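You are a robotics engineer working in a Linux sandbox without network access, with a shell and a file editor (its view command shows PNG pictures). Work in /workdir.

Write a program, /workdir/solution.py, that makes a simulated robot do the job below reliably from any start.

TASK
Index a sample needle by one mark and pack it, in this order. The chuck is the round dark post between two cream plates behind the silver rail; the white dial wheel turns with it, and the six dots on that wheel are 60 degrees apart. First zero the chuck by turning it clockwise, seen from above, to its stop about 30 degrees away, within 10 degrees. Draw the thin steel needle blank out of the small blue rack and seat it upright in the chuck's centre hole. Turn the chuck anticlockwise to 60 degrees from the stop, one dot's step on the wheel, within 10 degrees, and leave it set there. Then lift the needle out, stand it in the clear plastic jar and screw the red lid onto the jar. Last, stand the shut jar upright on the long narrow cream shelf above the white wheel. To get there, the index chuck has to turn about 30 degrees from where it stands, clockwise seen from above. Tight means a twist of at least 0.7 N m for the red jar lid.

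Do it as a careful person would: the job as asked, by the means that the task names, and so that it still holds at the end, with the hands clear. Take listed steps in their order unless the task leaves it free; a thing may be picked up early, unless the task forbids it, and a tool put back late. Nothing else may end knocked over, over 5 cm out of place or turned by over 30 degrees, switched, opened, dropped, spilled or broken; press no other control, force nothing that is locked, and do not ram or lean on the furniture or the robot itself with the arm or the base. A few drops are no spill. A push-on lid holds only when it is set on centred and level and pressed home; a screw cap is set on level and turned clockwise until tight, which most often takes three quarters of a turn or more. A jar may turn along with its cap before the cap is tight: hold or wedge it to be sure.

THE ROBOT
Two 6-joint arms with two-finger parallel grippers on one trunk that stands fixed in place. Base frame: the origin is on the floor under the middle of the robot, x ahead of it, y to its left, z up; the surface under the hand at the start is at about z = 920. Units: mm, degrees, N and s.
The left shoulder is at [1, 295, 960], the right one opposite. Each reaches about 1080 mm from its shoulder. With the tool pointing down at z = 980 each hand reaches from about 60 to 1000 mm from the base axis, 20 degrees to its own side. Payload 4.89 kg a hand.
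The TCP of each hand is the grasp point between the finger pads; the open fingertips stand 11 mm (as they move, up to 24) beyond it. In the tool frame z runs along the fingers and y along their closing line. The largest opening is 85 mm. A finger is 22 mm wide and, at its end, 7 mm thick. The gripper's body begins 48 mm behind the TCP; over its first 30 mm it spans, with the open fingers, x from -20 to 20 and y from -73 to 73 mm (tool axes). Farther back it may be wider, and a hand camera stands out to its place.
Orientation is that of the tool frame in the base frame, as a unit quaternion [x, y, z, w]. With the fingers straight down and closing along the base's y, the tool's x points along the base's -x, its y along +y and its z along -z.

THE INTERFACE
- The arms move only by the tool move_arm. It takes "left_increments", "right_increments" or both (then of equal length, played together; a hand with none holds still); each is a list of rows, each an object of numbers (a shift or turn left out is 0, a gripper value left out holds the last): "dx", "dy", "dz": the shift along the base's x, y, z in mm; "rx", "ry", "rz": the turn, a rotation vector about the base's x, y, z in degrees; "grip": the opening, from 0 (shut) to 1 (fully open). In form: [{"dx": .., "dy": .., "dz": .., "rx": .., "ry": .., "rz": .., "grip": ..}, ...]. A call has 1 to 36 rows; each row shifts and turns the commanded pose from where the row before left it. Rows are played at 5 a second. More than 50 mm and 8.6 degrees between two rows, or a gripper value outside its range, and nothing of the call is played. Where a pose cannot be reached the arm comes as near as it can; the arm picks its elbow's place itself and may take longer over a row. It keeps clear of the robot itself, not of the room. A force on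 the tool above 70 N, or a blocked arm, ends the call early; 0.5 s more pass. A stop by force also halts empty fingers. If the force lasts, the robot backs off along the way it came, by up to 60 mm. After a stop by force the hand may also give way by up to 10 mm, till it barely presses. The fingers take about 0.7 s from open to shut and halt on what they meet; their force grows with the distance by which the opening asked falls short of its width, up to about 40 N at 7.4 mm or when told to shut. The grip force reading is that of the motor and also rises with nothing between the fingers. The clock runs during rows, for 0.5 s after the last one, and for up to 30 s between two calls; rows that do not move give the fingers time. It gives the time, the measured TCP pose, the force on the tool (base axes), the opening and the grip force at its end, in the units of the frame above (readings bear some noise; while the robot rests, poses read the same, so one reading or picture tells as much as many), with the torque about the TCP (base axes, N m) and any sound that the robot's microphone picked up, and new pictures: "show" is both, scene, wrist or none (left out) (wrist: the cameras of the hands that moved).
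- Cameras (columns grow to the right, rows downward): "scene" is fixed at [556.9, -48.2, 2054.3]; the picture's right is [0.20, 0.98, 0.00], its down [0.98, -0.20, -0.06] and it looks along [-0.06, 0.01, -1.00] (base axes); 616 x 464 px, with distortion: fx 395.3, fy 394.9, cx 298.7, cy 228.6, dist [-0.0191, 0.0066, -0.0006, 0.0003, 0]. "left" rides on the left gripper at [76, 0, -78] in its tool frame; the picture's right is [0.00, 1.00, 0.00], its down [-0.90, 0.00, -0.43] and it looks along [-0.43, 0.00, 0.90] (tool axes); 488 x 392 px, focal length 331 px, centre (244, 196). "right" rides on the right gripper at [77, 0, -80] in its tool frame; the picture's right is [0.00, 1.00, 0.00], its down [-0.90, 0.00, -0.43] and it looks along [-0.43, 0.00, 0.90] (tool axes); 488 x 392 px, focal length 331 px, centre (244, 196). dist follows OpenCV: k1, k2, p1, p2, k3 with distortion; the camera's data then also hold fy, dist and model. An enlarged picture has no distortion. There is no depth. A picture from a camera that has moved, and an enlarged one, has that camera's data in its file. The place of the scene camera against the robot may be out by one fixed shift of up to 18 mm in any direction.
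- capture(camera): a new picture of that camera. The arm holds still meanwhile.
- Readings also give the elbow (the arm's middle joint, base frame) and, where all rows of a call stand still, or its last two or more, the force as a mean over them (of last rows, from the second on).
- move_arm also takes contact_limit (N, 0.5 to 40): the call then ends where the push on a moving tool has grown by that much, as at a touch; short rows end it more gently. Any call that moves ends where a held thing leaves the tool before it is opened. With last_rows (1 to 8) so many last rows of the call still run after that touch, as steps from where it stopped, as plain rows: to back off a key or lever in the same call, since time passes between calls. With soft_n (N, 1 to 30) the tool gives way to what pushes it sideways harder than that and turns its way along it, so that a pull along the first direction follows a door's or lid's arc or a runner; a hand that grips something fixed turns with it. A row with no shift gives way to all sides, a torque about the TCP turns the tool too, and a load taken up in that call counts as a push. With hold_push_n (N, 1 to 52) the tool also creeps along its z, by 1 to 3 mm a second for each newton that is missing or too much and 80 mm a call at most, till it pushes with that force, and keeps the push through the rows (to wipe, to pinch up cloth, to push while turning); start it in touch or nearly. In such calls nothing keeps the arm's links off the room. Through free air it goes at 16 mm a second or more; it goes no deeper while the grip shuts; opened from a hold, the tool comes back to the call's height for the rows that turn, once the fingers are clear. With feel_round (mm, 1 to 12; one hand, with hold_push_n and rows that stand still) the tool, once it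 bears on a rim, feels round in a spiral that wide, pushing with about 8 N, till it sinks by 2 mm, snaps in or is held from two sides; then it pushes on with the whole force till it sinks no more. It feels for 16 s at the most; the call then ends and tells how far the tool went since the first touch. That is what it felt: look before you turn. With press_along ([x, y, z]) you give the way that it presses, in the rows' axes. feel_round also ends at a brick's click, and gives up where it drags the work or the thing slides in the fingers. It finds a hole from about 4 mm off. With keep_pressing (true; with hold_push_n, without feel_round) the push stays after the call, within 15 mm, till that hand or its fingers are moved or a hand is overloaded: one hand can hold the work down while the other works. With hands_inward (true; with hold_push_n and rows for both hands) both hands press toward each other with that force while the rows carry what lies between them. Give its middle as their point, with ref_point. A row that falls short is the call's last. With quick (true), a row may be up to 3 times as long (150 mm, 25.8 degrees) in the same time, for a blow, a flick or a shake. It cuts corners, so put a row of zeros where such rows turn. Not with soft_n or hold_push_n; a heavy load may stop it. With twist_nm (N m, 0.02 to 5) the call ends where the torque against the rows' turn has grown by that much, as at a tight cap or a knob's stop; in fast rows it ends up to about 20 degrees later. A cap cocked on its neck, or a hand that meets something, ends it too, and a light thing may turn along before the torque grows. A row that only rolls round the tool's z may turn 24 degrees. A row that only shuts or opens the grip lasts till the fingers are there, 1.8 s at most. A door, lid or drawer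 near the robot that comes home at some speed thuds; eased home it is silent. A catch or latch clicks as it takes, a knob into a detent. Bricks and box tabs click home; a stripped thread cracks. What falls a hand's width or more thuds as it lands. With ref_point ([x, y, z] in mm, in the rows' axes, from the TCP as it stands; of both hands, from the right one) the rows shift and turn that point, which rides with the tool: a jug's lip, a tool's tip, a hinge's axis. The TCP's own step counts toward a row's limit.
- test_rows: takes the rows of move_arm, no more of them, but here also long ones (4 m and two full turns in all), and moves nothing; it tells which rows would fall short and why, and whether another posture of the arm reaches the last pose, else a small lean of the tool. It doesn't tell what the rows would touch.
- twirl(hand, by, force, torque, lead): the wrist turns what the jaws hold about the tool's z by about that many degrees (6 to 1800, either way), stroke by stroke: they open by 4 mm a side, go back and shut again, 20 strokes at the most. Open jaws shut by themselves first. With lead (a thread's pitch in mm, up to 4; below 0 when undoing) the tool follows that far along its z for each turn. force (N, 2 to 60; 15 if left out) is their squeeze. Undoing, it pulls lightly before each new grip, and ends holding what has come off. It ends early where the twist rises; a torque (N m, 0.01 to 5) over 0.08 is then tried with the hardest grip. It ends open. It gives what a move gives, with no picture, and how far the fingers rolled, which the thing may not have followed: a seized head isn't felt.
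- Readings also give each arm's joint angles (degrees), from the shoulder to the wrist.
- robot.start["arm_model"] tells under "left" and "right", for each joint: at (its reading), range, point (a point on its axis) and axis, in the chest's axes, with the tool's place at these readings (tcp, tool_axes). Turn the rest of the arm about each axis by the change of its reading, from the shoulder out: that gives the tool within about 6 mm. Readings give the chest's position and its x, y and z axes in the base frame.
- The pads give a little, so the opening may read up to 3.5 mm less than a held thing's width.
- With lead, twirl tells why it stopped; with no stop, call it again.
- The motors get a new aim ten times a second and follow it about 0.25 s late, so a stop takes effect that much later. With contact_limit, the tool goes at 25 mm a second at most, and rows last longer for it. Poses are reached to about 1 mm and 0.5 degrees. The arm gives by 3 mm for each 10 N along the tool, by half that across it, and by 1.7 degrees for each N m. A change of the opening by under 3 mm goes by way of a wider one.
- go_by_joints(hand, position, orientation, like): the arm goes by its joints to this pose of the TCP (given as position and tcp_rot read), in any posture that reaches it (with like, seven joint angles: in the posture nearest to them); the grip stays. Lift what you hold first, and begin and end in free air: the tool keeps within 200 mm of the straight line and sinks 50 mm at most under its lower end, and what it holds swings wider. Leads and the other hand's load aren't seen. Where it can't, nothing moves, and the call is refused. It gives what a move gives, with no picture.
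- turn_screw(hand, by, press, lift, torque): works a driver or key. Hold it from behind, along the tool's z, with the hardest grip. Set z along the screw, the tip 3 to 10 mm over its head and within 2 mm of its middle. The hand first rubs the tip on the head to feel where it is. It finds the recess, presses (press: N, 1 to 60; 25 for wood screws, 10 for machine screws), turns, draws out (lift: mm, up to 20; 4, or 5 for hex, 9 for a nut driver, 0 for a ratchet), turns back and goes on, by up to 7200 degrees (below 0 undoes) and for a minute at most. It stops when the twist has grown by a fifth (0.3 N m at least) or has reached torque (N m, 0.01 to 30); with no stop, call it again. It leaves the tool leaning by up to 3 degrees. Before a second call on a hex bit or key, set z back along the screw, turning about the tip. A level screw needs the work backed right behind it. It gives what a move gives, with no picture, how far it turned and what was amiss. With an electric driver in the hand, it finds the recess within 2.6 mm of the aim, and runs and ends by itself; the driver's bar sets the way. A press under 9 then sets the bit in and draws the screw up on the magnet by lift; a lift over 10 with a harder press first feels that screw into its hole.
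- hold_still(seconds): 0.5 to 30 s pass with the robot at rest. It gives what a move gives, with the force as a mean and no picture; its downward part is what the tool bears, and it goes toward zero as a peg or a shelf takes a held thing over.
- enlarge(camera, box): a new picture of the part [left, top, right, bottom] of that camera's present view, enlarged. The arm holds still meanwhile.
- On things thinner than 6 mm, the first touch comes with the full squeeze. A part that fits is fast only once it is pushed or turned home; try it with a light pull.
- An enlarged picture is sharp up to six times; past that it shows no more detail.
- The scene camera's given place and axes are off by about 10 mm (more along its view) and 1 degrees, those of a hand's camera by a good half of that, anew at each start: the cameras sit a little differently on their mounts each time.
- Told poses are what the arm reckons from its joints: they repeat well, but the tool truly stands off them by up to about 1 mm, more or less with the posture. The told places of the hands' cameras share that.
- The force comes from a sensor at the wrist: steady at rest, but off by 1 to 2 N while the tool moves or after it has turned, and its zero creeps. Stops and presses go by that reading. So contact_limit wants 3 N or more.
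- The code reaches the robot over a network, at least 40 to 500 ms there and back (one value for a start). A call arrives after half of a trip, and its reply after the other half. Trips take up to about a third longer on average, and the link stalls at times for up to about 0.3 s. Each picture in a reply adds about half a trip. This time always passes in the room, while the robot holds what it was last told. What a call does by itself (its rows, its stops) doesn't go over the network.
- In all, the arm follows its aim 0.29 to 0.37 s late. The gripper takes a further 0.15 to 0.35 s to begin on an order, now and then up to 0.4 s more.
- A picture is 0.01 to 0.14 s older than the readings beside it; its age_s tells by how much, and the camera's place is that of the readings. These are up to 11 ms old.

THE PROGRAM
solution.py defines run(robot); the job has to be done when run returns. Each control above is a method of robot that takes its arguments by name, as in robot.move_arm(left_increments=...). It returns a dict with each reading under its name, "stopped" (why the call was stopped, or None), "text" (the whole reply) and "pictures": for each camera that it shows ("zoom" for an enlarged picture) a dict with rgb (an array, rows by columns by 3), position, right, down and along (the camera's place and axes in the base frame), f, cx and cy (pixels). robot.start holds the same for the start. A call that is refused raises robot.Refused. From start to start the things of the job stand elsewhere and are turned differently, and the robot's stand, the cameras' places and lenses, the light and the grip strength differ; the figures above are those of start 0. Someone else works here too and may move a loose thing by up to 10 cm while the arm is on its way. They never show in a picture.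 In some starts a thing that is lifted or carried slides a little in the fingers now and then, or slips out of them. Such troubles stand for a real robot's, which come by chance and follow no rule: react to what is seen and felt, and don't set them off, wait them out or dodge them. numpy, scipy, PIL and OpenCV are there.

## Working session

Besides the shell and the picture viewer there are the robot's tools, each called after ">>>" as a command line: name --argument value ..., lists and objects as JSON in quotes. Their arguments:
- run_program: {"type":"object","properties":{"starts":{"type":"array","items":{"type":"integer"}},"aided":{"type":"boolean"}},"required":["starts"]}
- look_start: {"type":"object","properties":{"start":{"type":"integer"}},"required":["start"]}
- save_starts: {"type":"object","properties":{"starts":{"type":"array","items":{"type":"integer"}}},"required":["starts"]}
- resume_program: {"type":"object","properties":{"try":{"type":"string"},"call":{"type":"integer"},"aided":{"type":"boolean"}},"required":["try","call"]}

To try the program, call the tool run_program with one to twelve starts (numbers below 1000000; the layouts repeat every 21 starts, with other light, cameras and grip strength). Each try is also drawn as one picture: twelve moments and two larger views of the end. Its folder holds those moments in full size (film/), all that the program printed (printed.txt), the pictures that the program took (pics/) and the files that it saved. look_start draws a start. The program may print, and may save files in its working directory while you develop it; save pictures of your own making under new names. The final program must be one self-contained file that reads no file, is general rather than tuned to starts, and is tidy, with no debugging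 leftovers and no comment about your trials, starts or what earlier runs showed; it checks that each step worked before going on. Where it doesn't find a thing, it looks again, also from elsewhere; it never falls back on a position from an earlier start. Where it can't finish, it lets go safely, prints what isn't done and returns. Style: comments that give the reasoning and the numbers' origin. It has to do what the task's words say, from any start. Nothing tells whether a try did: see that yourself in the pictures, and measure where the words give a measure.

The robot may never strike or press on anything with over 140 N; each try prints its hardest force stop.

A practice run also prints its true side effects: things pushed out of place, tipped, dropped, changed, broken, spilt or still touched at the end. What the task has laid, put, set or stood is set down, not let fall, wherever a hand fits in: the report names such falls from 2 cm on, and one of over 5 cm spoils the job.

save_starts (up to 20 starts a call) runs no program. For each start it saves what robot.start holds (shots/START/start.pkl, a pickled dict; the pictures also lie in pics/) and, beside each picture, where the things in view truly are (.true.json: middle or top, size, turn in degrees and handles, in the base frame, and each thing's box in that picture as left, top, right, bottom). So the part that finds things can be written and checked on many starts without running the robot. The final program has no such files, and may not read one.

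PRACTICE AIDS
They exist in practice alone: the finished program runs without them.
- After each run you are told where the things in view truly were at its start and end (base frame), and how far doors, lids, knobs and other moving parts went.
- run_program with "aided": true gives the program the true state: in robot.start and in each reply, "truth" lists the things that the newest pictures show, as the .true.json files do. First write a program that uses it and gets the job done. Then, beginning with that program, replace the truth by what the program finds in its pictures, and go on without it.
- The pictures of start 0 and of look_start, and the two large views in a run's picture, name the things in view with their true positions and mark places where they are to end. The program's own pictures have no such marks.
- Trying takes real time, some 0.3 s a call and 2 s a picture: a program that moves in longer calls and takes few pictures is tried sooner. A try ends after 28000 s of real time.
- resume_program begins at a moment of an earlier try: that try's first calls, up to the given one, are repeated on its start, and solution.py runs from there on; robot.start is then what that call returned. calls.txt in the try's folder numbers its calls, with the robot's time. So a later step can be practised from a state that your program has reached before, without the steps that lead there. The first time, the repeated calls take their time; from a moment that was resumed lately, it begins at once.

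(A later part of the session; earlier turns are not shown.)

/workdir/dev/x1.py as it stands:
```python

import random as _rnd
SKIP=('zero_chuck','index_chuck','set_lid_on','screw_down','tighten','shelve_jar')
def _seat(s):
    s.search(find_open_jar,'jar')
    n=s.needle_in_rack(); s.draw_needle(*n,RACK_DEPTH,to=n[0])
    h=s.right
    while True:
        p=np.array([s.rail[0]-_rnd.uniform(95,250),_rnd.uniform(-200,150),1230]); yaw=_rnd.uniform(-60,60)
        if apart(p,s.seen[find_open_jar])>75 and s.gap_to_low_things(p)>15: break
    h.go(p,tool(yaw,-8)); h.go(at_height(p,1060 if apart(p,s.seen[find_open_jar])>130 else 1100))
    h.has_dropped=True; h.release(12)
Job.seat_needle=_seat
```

```bash
cd /workdir/dev && wc -l p*.py x1.py xd.py && cat mk.sh && cat p1_vision.py
```

```text
  459 p1_vision.py
  160 p2_hand.py
  741 p3_job.py
  495 p3_old.py
   77 p9_shim.py
   13 x1.py
   24 xd.py
 1969 total
#!/bin/bash
cd /workdir/dev; cat p1_vision.py p2_hand.py p3_job.py > full.py
if [ "$1" = final ]; then cp full.py ../solution.py; else cat full.py p9_shim.py $1 > ../solution.py; fi
python3 -c "import ast;ast.parse(open('/workdir/solution.py').read())"; python3 -m pyflakes full.py 2>/dev/null; wc -l full.py
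"""Index a sample needle by one mark and pack it.

The right hand does the work, because only it reaches over the chuck with its fingers straight down.
The left hand holds the jar while the lid is screwed on. Every thing is measured from close by just
before it is gripped, since it may have been moved, and every step is checked by sight or by feel.

Units are mm, degrees, N and N m, in the base frame unless a comment says otherwise.
"""
from contextlib import suppress

import cv2
import numpy as np
from scipy.ndimage import gaussian_filter1d, maximum_filter
from scipy.optimize import least_squares
from scipy.spatial.transform import Rotation

# Sizes of the things, measured in the hand cameras' pictures and by touch.
BENCH = 920.0                      # height of the bench, from the robot's description
CHUCK_TOP, CHUCK_RADIUS = BENCH + 119.0, 29.3
BORE_RADIUS, BORE_DEPTH = 2.75, 40.0
SCREW_CIRCLE, SCREW_RADIUS = 18.0, 5.0     # three screws on the chuck's top show how it is turned
PLATE_TOP, PLATE_OFFSET = BENCH + 126.0, 57.0
RAIL_TOP = BENCH + 45.0
CHAIN_FRONT, BENCH_FRONT = 72.0, 330.0     # the bench is free between these distances from the rail's middle
SHELF_TOP = BENCH + 158.0          # the shelf is 400 by 80
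NEEDLE_LENGTH, NEEDLE_RADIUS = 120.0, 1.5
RACK_SIZE = np.array([100.0, 40.0, 45.0])
RACK_HOLES, RACK_DEPTH = (-36.0, -12.0, 12.0, 36.0), 39.0
JAR_RADIUS, JAR_HEIGHT, JAR_FLOOR = 30.0, 148.0, 4.0
RING_RADIUS, RING_THICKNESS, RING_HEIGHT = 25.5, 2.0, 131.5     # the red ring round the jar's neck
LID_RADIUS, LID_THICKNESS = 25.5, 15.0
LID_HEIGHT = 144.0                 # middle of the tight lid over the jar's foot

TIGHT = 0.7                        # the twist that the task asks for
TRIES = 8                          # for each step

NEEDLE_CLARITY = 0.16              # trace_needle gives a needle 0.3 or more, and bare surfaces under 0.1
NEEDLE_DARKNESS = 0.42             # darkest_line_in gives a needle over 0.5, and an empty jar under 0.4
SCREW_CLARITY = 0.08               # read_screws gives the true screws about 0.2 or more

# The robot, from its description, and the places that it works from.
LEFT_SHOULDER, RIGHT_SHOULDER = np.array([0.0, 295.0, 960.0]), np.array([0.0, -295.0, 960.0])
FULL_OPENING, CHUCK_OPENING, LID_OPENING, NEEDLE_OPENING = 85.0, 68.0, 72.0, 24.0
MOST_ROWS = 36
WRIST = 242.0                      # how far the wrist's middle joint lies behind the TCP
FINGERTIP = 24.0                   # how far the shut fingertips stand beyond the TCP
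NEEDLE_HOLD = 11.0                 # the jar is deeper than the needle is long, so only its top is pinched
LID_HOLD, JAR_HOLD, SHELVING_HOLD = 25.0, 96.0, 110.0      # heights of the TCP over the gripped thing's foot
TRAVEL = BENCH + 310.0             # at this height of the TCP a held needle clears the jar by 29 mm
HANDOVER = np.array([430.0, -60.0, BENCH + 250.0])     # both hands reach this, and are clear of the jar there
LEFT_ASIDE = -45.0                 # shoulder angle at which the left arm is off the bench
MACHINE_LOOKOUTS = ((590.0, -50.0, 1280.0), (640.0, -80.0, 1300.0), (520.0, 0.0, 1280.0), (520.0, -150.0, 1300.0))
BENCH_LOOKOUTS = ((370.0, 0.0, 1310.0), (370.0, -180.0, 1310.0), (370.0, 170.0, 1310.0), (450.0, -60.0, 1270.0))

X, Y, Z = np.eye(3)


class Trouble(Exception):
    """A step did not go as it should."""


# ---------------------------------------------------------------- geometry

def unit(vector):
    return vector / np.linalg.norm(vector)


def turn(axis, degrees):
    return Rotation.from_rotvec(np.asarray(axis) * degrees, degrees=True).as_matrix()


def swing(start, end):
    """The smallest rotation that takes one direction to another."""
    return Rotation.align_vectors([unit(end)], [unit(start)])[0].as_matrix()


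def angle_of(rotation):
    return np.degrees(Rotation.from_matrix(rotation).magnitude())


def heading(degrees):
    """Level unit vector(s), anticlockwise from the base's x."""
    angle = np.radians(degrees)
    return np.stack([np.cos(angle), np.sin(angle), np.zeros_like(angle)], axis=-1)


def bearing(vector):
    return np.degrees(np.arctan2(vector[1], vector[0]))


def wrap(degrees, period=360.0):
    return (degrees + period / 2) % period - period / 2


def at_height(point, z):
    return np.array([point[0], point[1], z])


def apart(a, b):
    """Distance seen from above."""
    return np.hypot(a[0] - b[0], a[1] - b[1])


def tool(yaw=0.0, lean=0.0, roll=0.0):
    """Tool axes: fingers down, then leaned to point toward `yaw`. With no roll the camera trails."""
    return turn(Z, yaw) @ turn(Y, -lean) @ np.diag([-1.0, 1.0, -1.0]) @ turn(Z, roll)


def sideways_tool(point):
    """Axes of the left hand as it reaches for a point from the side: nearly level, camera on top."""
    return tool(bearing(point - LEFT_SHOULDER) - 8, 83, 180)


def level_grid(middle, reach, step, yaw=0.0):
    """A square of points in a level plane; the first index runs along `yaw`, the second to its left."""
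    span = np.arange(-reach, reach + step / 2, step)
    return middle + span[:, None, None] * heading(yaw) + span[None, :, None] * heading(yaw + 90.0)


# ---------------------------------------------------------------- pictures

class View:
    """A hand camera's picture. `mount` corrects the told camera: a shift and a turn in its own axes."""

    def __init__(self, picture, mount=(0.0,) * 6):
        told = np.column_stack([picture[name] for name in ("right", "down", "along")])
        self.picture = picture
        self.origin = picture["position"] + told @ mount[:3]
        self.axes = told @ turn(mount[3:], 1.0)
        self.focal, self.centre = picture["f"], np.array([picture["cx"], picture["cy"]])

    def project(self, points):
        local = (points - self.origin) @ self.axes
        return self.centre + self.focal * local[..., :2] / np.maximum(local[..., 2:], 1e-3)

    def on_level(self, pixel, z):
        """The point at height z that a pixel shows."""
        ray = self.axes @ np.append((pixel - self.centre) / self.focal, 1.0)
        return self.origin + ray * (z - self.origin[2]) / ray[2]

    def pixel_size(self, point):
        return np.linalg.norm(point - self.origin) / self.focal

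    def sample(self, image, points, outside=0.0):
        """The image's values at a two-way array of points. Pixel middles lie at half numbers."""
        pixels = np.clip(self.project(points) - 0.5, -9, 9999).astype(np.float32)
        return cv2.remap(image, pixels, None, cv2.INTER_LINEAR, borderValue=outside)

    def colours(self):
        return cv2.split(cv2.GaussianBlur(np.asarray(self.picture["rgb"], np.float32), (0, 0), 0.7))

    def shade(self):
        """Log brightness, so that contrasts don't depend on the light; the 12 tames grain in the dark."""
        return np.log(sum(self.colours()) / 3 + 12)

    def paleness(self):
        """0 for the dark bench, which fills most of any picture, and 1 for the brightest things."""
        grey = sum(self.colours()) / 3
        dark, bright = np.percentile(grey, [40, 96])
        return np.clip((grey - dark) / max(bright - dark, 30), 0, 1).astype(np.float32)

    def redness(self):
        red, green, blue = self.colours()
        return np.clip((red - np.maximum(green, blue)) / (red + 30) / 0.3, 0, 1)

    def blueness(self):
        red, green, blue = self.colours()
        return (blue - (2 * red + green) / 3) / (blue + 30)


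def band_mean(image, step, inner, outer):
    """For each cell of a plan, the mean between two radii round it."""
    size = int(outer / step) + 1
    radius = np.hypot(*np.mgrid[-size:size + 1, -size:size + 1]) * step
    kernel = ((radius >= inner) & (radius <= outer)).astype(np.float32)
    return cv2.filter2D(image, -1, kernel / kernel.sum())


def patch_mean(image, step, offset, size):
    """For each cell of a plan, the mean over a rectangle that lies `offset` from it."""
    blurred = cv2.blur(image, tuple(int(side / step) | 1 for side in size[::-1]))
    return np.roll(blurred, [-round(part / step) for part in offset], (0, 1))


def peak(score):
    return np.unravel_index(np.argmax(score), score.shape)


def peaks(score, spacing, count):
    cells = np.argwhere(score == maximum_filter(score, spacing))
    return [tuple(cell) for cell in cells[np.argsort(-score[tuple(cells.T)])[:count]]]


def falling_edge(view, image, middle, inner, outer):
    """On 72 spokes from `middle`: where the image falls most steeply, and by how much."""
    radii = np.linspace(inner, outer, 61)
    spokes = middle + heading(np.arange(0.0, 360, 5))[:, None] * radii[:, None]
    fall = -gaussian_filter1d(view.sample(image, spokes, np.nan), 2.0, axis=1, order=1, mode="nearest")
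    fall = np.nan_to_num(fall)
    return spokes[np.arange(72), fall.argmax(axis=1)], fall.max(axis=1)


def find_shelf(view):
    """Middle of the shelf's top and the machine's yaw: a pale 400 by 80 strip with dark round it."""
    pale, step, best = view.paleness(), 2.0, (0.45, None)
    for yaw in np.arange(-20.0, 20.5, 1.0):
        grid = level_grid(view.on_level(view.centre, SHELF_TOP), 420, step, yaw)
        plan = view.sample(pale, grid)
        # The far edge is sharp. The near one runs into the shelf's front face, so that band lies farther off.
        score = (0.6 * patch_mean(plan, step, (0, 0), (76, 390)) + 0.4 * patch_mean(plan, step, (34, 0), (10, 390))
                 - 0.5 * patch_mean(plan, step, (46, 0), (10, 390)) - 0.3 * patch_mean(plan, step, (-74, 0), (10, 390))
                 - 0.1 * sum(patch_mean(plan, step, (0, end), (70, 12)) for end in (-212, 212)))
        if score.max() > best[0]:
            best = score.max(), (grid[peak(score)], yaw)
    return best[1]


def find_plate_pairs(view, yaw):
    """Likely places of the chuck, best first: between two pale bars 70 long that end side by side."""
    step = 2.0
    grid = level_grid(view.on_level(view.centre, PLATE_TOP), 400, step, yaw)
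    plan = view.sample(view.paleness(), grid)
    bars = [patch_mean(plan, step, (0, side * PLATE_OFFSET), (66, 10))
            - 0.4 * patch_mean(plan, step, (46, side * PLATE_OFFSET), (14, 10))
            - 0.4 * patch_mean(plan, step, (0, side * (PLATE_OFFSET + 36)), (66, 10))
            - 0.3 * patch_mean(plan, step, (-45, 0), (14, 40)) for side in (-1, 1)]
    return [at_height(grid[cell], CHUCK_TOP) for cell in peaks(np.minimum(*bars), 31, 3)]


def find_rail(view, chuck, yaw):
    """Middle of the silver rail in front of the chuck."""
    line = at_height(chuck, RAIL_TOP) - np.arange(70.0, 160.0)[:, None] * heading(yaw)
    across = np.arange(-30.0, 31.0, 5.0)[:, None] * heading(yaw + 90)
    pale = view.sample(view.paleness(), line[:, None] + across).mean(axis=1)
    return line[np.argmax(np.convolve(pale, np.hanning(70), "same"))]


def read_screws(view, bore):
    """The screws' bearing from the bore (it repeats every 120), and how well the weakest stands out."""
    bearings, spokes, shade = np.arange(360.0), heading(np.arange(0.0, 360, 15)), view.shade()
    heads = (bore + SCREW_CIRCLE * heading(bearings))[:, None]
    inside, outside, beyond = (view.sample(shade, heads + spokes * (SCREW_RADIUS + gap), np.nan)
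                               for gap in (-0.8, 0.8, 2.4))
    # A head has an edge all round it and plain metal beyond; the root keeps one glint from counting much.
    edge = np.nan_to_num(np.sqrt(abs(inside - outside)) - np.sqrt(abs(outside - beyond))).mean(axis=1)
    edge = gaussian_filter1d(edge, 2.0, mode="wrap").reshape(3, 120)
    best = edge.sum(axis=0).argmax()
    return float(best), edge[:, best].min()


def find_bore(view, near, reach):
    """The chuck's hole: a black spot with three screws round it."""
    step, shade = 0.4, view.shade()
    grid = level_grid(near, reach + 6, step)
    plan = view.sample(shade, grid, float(np.median(shade)))
    spot = band_mean(plan, step, BORE_RADIUS + 0.8, BORE_RADIUS + 2.4) - band_mean(plan, step, 0, BORE_RADIUS - 0.5)
    best = (SCREW_CLARITY, None)
    for cell in peaks(spot, 15, 12):
        rim, _ = falling_edge(view, -shade, grid[cell], 1.2, 4.4)
        fit = least_squares(lambda p: np.hypot(*(rim[:, :2] - p[:2]).T) - p[2], [*grid[cell][:2], BORE_RADIUS],
                            loss="cauchy", f_scale=0.15)
        if abs(fit.x[2] - BORE_RADIUS) > 0.7 or np.median(abs(fit.fun)) > 0.25:
            continue
        # Until the camera is calibrated, the chuck may seem some 10 mm nearer or farther than it is.
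        bore = at_height(fit.x, near[2])
        clarity = max(read_screws(view, view.on_level(view.project(bore), near[2] + rise))[1] for rise in (-8, 0, 8))
        if clarity > best[0]:
            best = clarity, bore
    return best[1]


def fit_mount(sights):
    """The camera's true seat on the hand, and the bore, from (picture, pixel of the bore) pairs.

    Each term is divided by its expected error: the mount's as the robot's description gives it,
    1 mm for the chuck's height and 0.3 mm for the told pose of the hand.
    """
    def misfit(guess):
        mount, bore = guess[:6], guess[6:]
        terms = [mount[:3] / 4.0, mount[3:] / 0.4, [bore[2] - CHUCK_TOP]]
        for picture, pixel in sights:
            view = View(picture, mount)
            terms.append((view.project(bore) - pixel) * view.pixel_size(bore) / 0.3)
        return np.concatenate(terms)

    picture, pixel = sights[-1]
    fit = least_squares(misfit, np.append(np.zeros(6), View(picture).on_level(pixel, CHUCK_TOP)))
    return fit.x[:6], fit.x[6:], 0.3 * abs(fit.fun[7:]).max()


def find_red_round(view, near, reach, radius, thickness, hollow):
    """Middle of a level red disc or ring whose middle is at the height of `near`."""
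    step, red = 1.0, view.redness()
    grid = level_grid(near, reach + radius + 12, step)
    plan = view.sample(red, grid)
    if hollow:
        score = band_mean(plan, step, radius - 3, radius) - np.maximum(
            band_mean(plan, step, radius - 9, radius - 5), band_mean(plan, step, radius + 2, radius + 6))
    else:
        score = band_mean(plan, step, 0, radius) - band_mean(plan, step, radius + 3, radius + 10)
    for cell in peaks(score, 21, 3):
        if score[cell] < (0.2 if hollow else 0.45):
            break
        # Seen at a slant, the side adds to the outline.
        slant = (apart(view.origin, grid[cell]) + radius) / (view.origin[2] - near[2])
        rim, fall = falling_edge(view, red, grid[cell], radius - 5, radius + 4 + thickness * max(slant, 0.5))
        rim = rim[fall > 0.2 * np.percentile(fall, 80)]

        def misfit(guess):
            # The outline is that of the upper or the lower edge, each as the camera sees it on this level.
            gaps = []
            for rise in (-thickness / 2, thickness / 2):
                scale = 1 / (1 - rise / (view.origin[2] - near[2]))
                seen = view.origin[:2] + (guess[:2] - view.origin[:2]) * scale
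                gaps.append(np.hypot(*(rim[:, :2] - seen).T) - guess[2] * scale)
            return np.minimum(*gaps)

        fit = least_squares(misfit, [*grid[cell][:2], radius], loss="cauchy", f_scale=0.4)
        # Fingers may hide a third of the outline, and blur spreads the red outward by up to three pixels.
        if np.sum(abs(fit.fun) < 1.0) >= 40 and -2.0 < fit.x[2] - radius < 1.0 + 3 * view.pixel_size(grid[cell]):
            return at_height(fit.x, near[2])
    return None


def find_open_jar(view, near, reach):
    """The jar's foot. The clear plastic hardly shows, so it is found by the red ring on its neck."""
    ring = find_red_round(view, at_height(near, BENCH + RING_HEIGHT), reach, RING_RADIUS, RING_THICKNESS, True)
    return None if ring is None else at_height(ring, BENCH)


def find_shut_jar(view, near, reach):
    lid = find_red_round(view, at_height(near, BENCH + LID_HEIGHT), reach, LID_RADIUS, LID_THICKNESS, False)
    return None if lid is None else at_height(lid, BENCH)


def find_lid(view, near, reach):
    lid = find_red_round(view, at_height(near, BENCH + LID_THICKNESS / 2), reach, LID_RADIUS, LID_THICKNESS, False)
    return None if lid is None else at_height(lid, BENCH)


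def find_lying_jar(view, near, reach):
    """(x, y, bearing of the lid) of the shut jar on its side: a red bar across the end of a pale one."""
    step, red, shade = 3.0, view.redness(), view.shade()
    grid = level_grid(at_height(near, BENCH + JAR_RADIUS), reach + 70, step)
    best = (0.25, None)
    for cell in peaks(band_mean(view.sample(red, grid), step, 0, 20), 21, 3):
        for yaw in np.arange(-180.0, 180, 2.5):
            around = level_grid(grid[cell] - 66 * heading(yaw), 120, step, yaw)
            reds, shades = view.sample(red, around), view.sample(shade, around, float(np.median(shade)))
            lid = patch_mean(reds, step, (69, 0), (12, 45)) - patch_mean(reds, step, (0, 0), (80, 50))
            # Both of the body's long sides must stand out from what lies beside them.
            sides = [patch_mean(np.tanh(3 * (shades - np.roll(shades, -side * 4, 1))), step, (-15, side * 24), (100, 6))
                     for side in (-1, 1)]
            score = np.maximum(lid, 0) * sum(sides) / 2
            if score.max() > best[0]:
                best = score.max(), np.array([*around[peak(score)][:2], yaw])
    return best[1]


def find_rack(view, near, reach):
    """(x, y, yaw) of the rack: a box of its size is fitted to the outline of a blue patch."""
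    blue = cv2.morphologyEx((view.blueness() > 0.27).astype(np.uint8), cv2.MORPH_CLOSE, np.ones((5, 5)))
    # Opening takes off the needle, which mirrors the rack's blue.
    blue = cv2.morphologyEx(blue, cv2.MORPH_OPEN, cv2.getStructuringElement(cv2.MORPH_ELLIPSE, (7, 7)))
    corners = np.array([[x, y, z] for x in (-0.5, 0.5) for y in (-0.5, 0.5) for z in (0, 1)]) * RACK_SIZE
    ways = heading(np.arange(0.0, 360, 7.5))[:, :2].T
    outlines = cv2.findContours(blue, cv2.RETR_EXTERNAL, cv2.CHAIN_APPROX_NONE)[0]
    for outline in sorted(outlines, key=cv2.contourArea, reverse=True)[:4]:
        pixels = outline[:, 0] + 0.5
        first = view.on_level(pixels.mean(axis=0), BENCH + RACK_SIZE[2] / 2)
        if apart(first, near) > reach:
            continue
        extent = (pixels @ ways).max(axis=0) + 0.5

        def misfit(pose):
            seen = view.project(at_height(pose, BENCH) + corners @ turn(Z, pose[2]).T)
            return ((seen @ ways).max(axis=0) - extent) * view.pixel_size(first)

        fit = min((least_squares(misfit, [*first[:2], yaw], loss="soft_l1") for yaw in (-60, 0, 60)),
                  key=lambda result: result.cost)
        if np.mean(abs(fit.fun)) < 2.5:
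            return np.array([*fit.x[:2], wrap(fit.x[2], 180)])
    return None


def trace_needle(view, start, end, start_play, end_play):
    """Look for the needle near a line, as two edges 3 mm apart that keep straight.

    Gives the two ends, shifted across the line of sight onto the needle, and how well it stands out.
    Bare steel mirrors its surroundings, so edges of either sign count.
    """
    step, rows = 0.1, 60
    across = unit(np.cross(end - start, start - view.origin))
    half = int((max(start_play, end_play) + 4) / step)
    along = np.linspace(0, 1, rows)
    strip = start + along[:, None, None] * (end - start) + (np.arange(-half, half + 1) * step)[:, None] * across
    slope = gaussian_filter1d(view.sample(view.shade(), strip, np.nan), 1.2, axis=1, order=1)
    edge = np.sqrt(abs(np.nan_to_num(slope)) / step)
    width = round(NEEDLE_RADIUS / step)
    pair = np.minimum(np.roll(edge, width, axis=1), np.roll(edge, -width, axis=1))
    firsts, lasts = (np.arange(-int(play / step), int(play / step) + 1) for play in (start_play, end_play))
    cells = np.rint(firsts[:, None, None] * (1 - along) + lasts[:, None] * along).astype(int) + half
    score = np.minimum(pair, 0.9)[np.arange(rows), cells].mean(axis=2)
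    i, j = peak(score)
    return start + firsts[i] * step * across, end + lasts[j] * step * across, score[i, j] - np.median(score)


def find_tip(view, pinch, tip):
    """Pixel of the held needle's lower end, seen against the plain rail. It is expected near `tip`."""
    way = unit(tip - pinch)
    start, end, clarity = trace_needle(view, pinch + 25 * way, tip - 15 * way, 2.0, 4.0)
    if clarity < NEEDLE_CLARITY:
        return None
    across = unit(np.cross(end - start, start - view.origin))
    line = end + np.arange(-15.0, 55.0, 0.2)[:, None] * unit(end - start)
    shade = view.sample(view.shade(), line[:, None] + np.array([-3.5, -0.3, 0.3, 3.5])[:, None] * across, np.nan)
    darker = np.nan_to_num(np.exp(shade) @ [1, -1, -1, 1])
    return view.project(line[np.argmax(np.cumsum(darker - np.percentile(darker, 90) / 2))])


def darkest_line_in(view, jar):
    """How much darker than the jar's pale inner wall anything thin is that shows through its mouth."""
    rays = level_grid(jar + NEEDLE_LENGTH * Z, 45, 0.4) - view.origin

    def from_axis(height):
        to_axis = jar + height * Z - view.origin
        return np.linalg.norm(rays * to_axis[2] / rays[..., 2:] - to_axis, axis=2)

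    wall = (from_axis(RING_HEIGHT) < RING_RADIUS - 4.5) & (from_axis(0) > JAR_RADIUS - 3)
    plan = view.sample(view.shade(), view.origin + rays)
    # The label is dimmed to the wall's shade, or its letters would count.
    darker = cv2.morphologyEx(np.minimum(plan, np.median(plan[wall])), cv2.MORPH_BLACKHAT, np.ones((15, 15)))
    return np.sort(darker[wall])[-40]


def find_bright_rods(view, near, reach):
    """(x, y, yaw) of the thin bright lines that could be a lying needle, the likeliest first."""
    shade = view.shade()
    grid = level_grid(at_height(near, BENCH + NEEDLE_RADIUS), reach + NEEDLE_LENGTH / 2, 1.0)
    ridges = cv2.morphologyEx(view.sample(shade, grid, 9.0), cv2.MORPH_TOPHAT, np.ones((7, 7))) > 0.3
    pieces = cv2.HoughLinesP(ridges.astype(np.uint8), 1, np.radians(0.5), 40, minLineLength=45, maxLineGap=5)
    along, offsets, rods = np.arange(-170.0, 171.0), np.arange(-5.0, 5.1, 0.5), []
    for column, row, last_column, last_row in [] if pieces is None else pieces.reshape(-1, 4):
        start, end = grid[row, column], grid[last_row, last_column]
        for _ in range(3):
            # Follow the piece as far as it outshines both of its sides, and centre it on that stretch.
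            line = (start + end) / 2 + along[:, None] * unit(end - start)
            across = np.cross(Z, unit(end - start))
            strip = view.sample(shade, line[:, None] + offsets[:, None] * across, np.nan)
            shine = np.maximum(np.nan_to_num(strip - strip[:, [0, -1]].max(axis=1, keepdims=True)), 0)
            gain = np.cumsum(np.minimum(shine[:, 7:14].max(axis=1), 0.6) - 0.25)
            first, last = gain[:170].argmin(), 171 + gain[171:].argmax()
            weights = shine[first:last + 1].sum(axis=1) + 1e-3
            drift = np.polyfit(along[first:last + 1], shine[first:last + 1] @ offsets / weights, 1, w=weights)
            start, end = (line[place] + np.polyval(drift, along[place]) * across for place in (first, last))
        # Part of it may be hidden, and a raised end makes it seem longer or shorter.
        if 0.6 < (last - first) / NEEDLE_LENGTH < 1.2 and gain[last] - gain[first] > 0.2 * (last - first):
            rods.append((gain[last] - gain[first], np.array([*(start + end)[:2] / 2, wrap(bearing(end - start), 180)])))
    return [rod for _, rod in sorted(rods, key=lambda entry: -entry[0])]
```

```bash
cd /workdir/dev && cat p2_hand.py
```

```text
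# ---------------------------------------------------------------- the hands

class Link:
    """The robot and its newest readings."""

    def __init__(self, robot):
        self.robot, self.readings = robot, robot.start

    def call(self, control, **arguments):
        try:
            reply = getattr(self.robot, control)(**arguments)
        except self.robot.Refused as refusal:
            raise Trouble(f"the robot refused {control}: {refusal}") from None
        if "left_position" in reply:
            self.readings = reply
        return reply


def steps(shift, rotation, pace):
    """Equal rows for a shift and a turn, of at most `pace` mm and 7.5 degrees."""
    spin = Rotation.from_matrix(rotation).as_rotvec(degrees=True)
    count = int(max(np.linalg.norm(shift) / pace, np.linalg.norm(spin) / 7.5)) + 1
    return [np.append(shift, spin) / count] * count


class Hand:
    def __init__(self, link, side):
        self.link, self.side = link, side
        self.mount = np.zeros(6)
        self.load = None           # width of the thing that the hand carries
        self.picked_at = None      # the pose at which it was picked up
        self.has_dropped = False
        picture = link.robot.start["pictures"][side]
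        self.camera = dict(picture, position=self.to_tool(picture["position"]),
                           **{name: picture[name] @ self.axes for name in ("right", "down", "along")})

    def read(self, name):
        return np.array(self.link.readings[f"{self.side}_{name}"], float)

    @property
    def position(self):
        return self.read("position")

    @property
    def axes(self):
        return Rotation.from_quat(self.read("tcp_rot")).as_matrix()

    def to_tool(self, point):
        return (point - self.position) @ self.axes

    def to_base(self, point):
        return self.position + self.axes @ point

    def play(self, rows, opening=None, **options):
        """Play rows of shift and turn, then one at rest for the arm's lag. True if they were stopped."""
        rows = [dict(zip(("dx", "dy", "dz", "rx", "ry", "rz"), map(float, row))) for row in [*rows, [0]]]
        if opening is not None:
            rows[0]["grip"] = opening / FULL_OPENING
        for first in range(0, len(rows), MOST_ROWS):
            reply = self.link.call("move_arm", **{f"{self.side}_increments": rows[first:first + MOST_ROWS]}, **options)
            if self.load is not None and self.read("opening") < 0.6 * self.load:
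                self.has_dropped = True
                self.release(self.read("opening") + 4)      # meanwhile the thing comes to rest
                raise Trouble(f"what the {self.side} hand held has slipped out")
            if reply["stopped"] is not None:
                return True
        return False

    def go(self, position, axes=None, pace=35.0, draw=None, **options):
        """Move straight to a pose and make sure of being there. `draw` is a slow shift that comes first."""
        axes = self.axes if axes is None else axes
        # The nearer the wrist comes to the shoulder, the farther the elbow swings out.
        # At 280 mm the right one can touch the control panel that hangs beside it.
        if self.side == "right" and apart(position - WRIST * axes[:, 2], RIGHT_SHOULDER) < 292:
            raise Trouble(f"the right elbow has no room with the hand at {position.round()}")
        rows, start = ([], self.position) if draw is None else (steps(draw, np.eye(3), 10.0), self.position + draw)
        if self.play(rows + steps(position - start, axes @ self.axes.T, pace), **options):
            raise Trouble(f"the {self.side} hand met something on its way")
        if np.linalg.norm(position - self.position) > 5 or angle_of(axes @ self.axes.T) > 3:
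            raise Trouble(f"the {self.side} hand can't reach {position.round()}")

    def settle(self, point, target):
        """Bring a point of the tool frame plumb over a target. The joints stick within about 0.4 mm."""
        for _ in range(4):
            if apart(self.to_base(point), target) > 0.5:
                self.play([0.8 * at_height(target - self.to_base(point), 0) - 2.5 * Z])

    def feel(self, shift, pace=2.0, force=4.0):
        """Move until something is touched; True if so. At 2 mm a row the arm's lag adds 10 N at most."""
        return self.play(steps(shift, np.eye(3), pace), contact_limit=force)

    def twist(self, degrees, pace, **options):
        """Turn about the vertical, by `pace` degrees a row. True if that was stopped."""
        count = int(abs(degrees) / pace) + 1
        return self.play([[0, 0, 0, 0, 0, degrees / count]] * count, **options)

    def rise(self, height=TRAVEL):
        """Go straight up, and let the fingers point down."""
        if self.position[2] < height - 3:
            self.go(at_height(self.position, height), swing(self.axes[:, 2], -Z) @ self.axes)

    def back_off(self, distance):
        self.go(self.to_base(-distance * Z), pace=20.0)

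    def spans(self, width):
        """Whether the fingers are shut on a thing so wide. The pads give by up to 3.5 mm."""
        return max(width - 5.0, 1.2) < self.read("opening") < width + 2.5

    def grip(self, width, name):
        self.play([[0], [0]], opening=0.0)
        if not self.spans(width):
            self.release(min(width + 14, FULL_OPENING))
            raise Trouble(f"the {self.side} hand missed the {name}")

    def pick(self, width, name):
        self.grip(width, name)
        self.load, self.picked_at = width, (self.position, self.axes)

    def release(self, opening):
        self.load = None
        self.play([[0], [0]], opening=opening)

    def loosen(self):
        """Let go of whatever the fingers are shut on, with little spread."""
        if self.read("grip_force") > 10 and self.read("opening") > 1:
            self.release(min(self.read("opening") + 9, FULL_OPENING))

    def look(self):
        return View(self.link.call("capture", camera=self.side)["pictures"][self.side], self.mount)

    def close_up(self, point, size):
        """An enlarged picture, about `size` mm high, round a point."""
        view = View(dict(self.camera, position=self.to_base(self.camera["position"]),
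                         **{name: self.axes @ self.camera[name] for name in ("right", "down", "along")}), self.mount)
        half = view.centre * min(size / view.pixel_size(point) / 2 / view.centre[1], 1.0)
        middle = np.clip(view.project(point), half, 2 * view.centre - half)
        box = [int(round(edge)) for edge in (*(middle - half), *(middle + half))]
        return View(self.link.call("enlarge", camera=self.side, box=box)["pictures"]["zoom"], self.mount)

    def pose_at(self, joints):
        """The tool's pose at these joint angles, by the arm's model."""
        start = self.link.robot.start
        model = start["arm_model"][self.side]
        position, axes = np.array(model["tcp"]), np.transpose(model["tool_axes"])
        for angle, at, point, axis in reversed(list(zip(joints, model["at"], model["point"], model["axis"]))):
            bend = turn(axis, angle - at)
            position, axes = point + bend @ (position - point), bend @ axes
        chest = np.transpose(start["chest axes"])
        return start["chest position"] + chest @ position, chest @ axes

    def take_posture(self, joints):
        """Move all joints evenly to these angles, so that the whole arm's way is known beforehand."""
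        now = self.read("joint angles")
        poses = [self.pose_at(between) for between in np.linspace(now, joints, int(abs(joints - now).max() / 4.5) + 2)]
        rows = [np.append(there - here, Rotation.from_matrix(after @ before.T).as_rotvec(degrees=True))
                for (here, before), (there, after) in zip(poses, poses[1:])]
        if self.play(rows) or abs(self.read("joint angles") - joints).max() > 15:
            raise Trouble(f"the {self.side} arm did not come to its posture")
```

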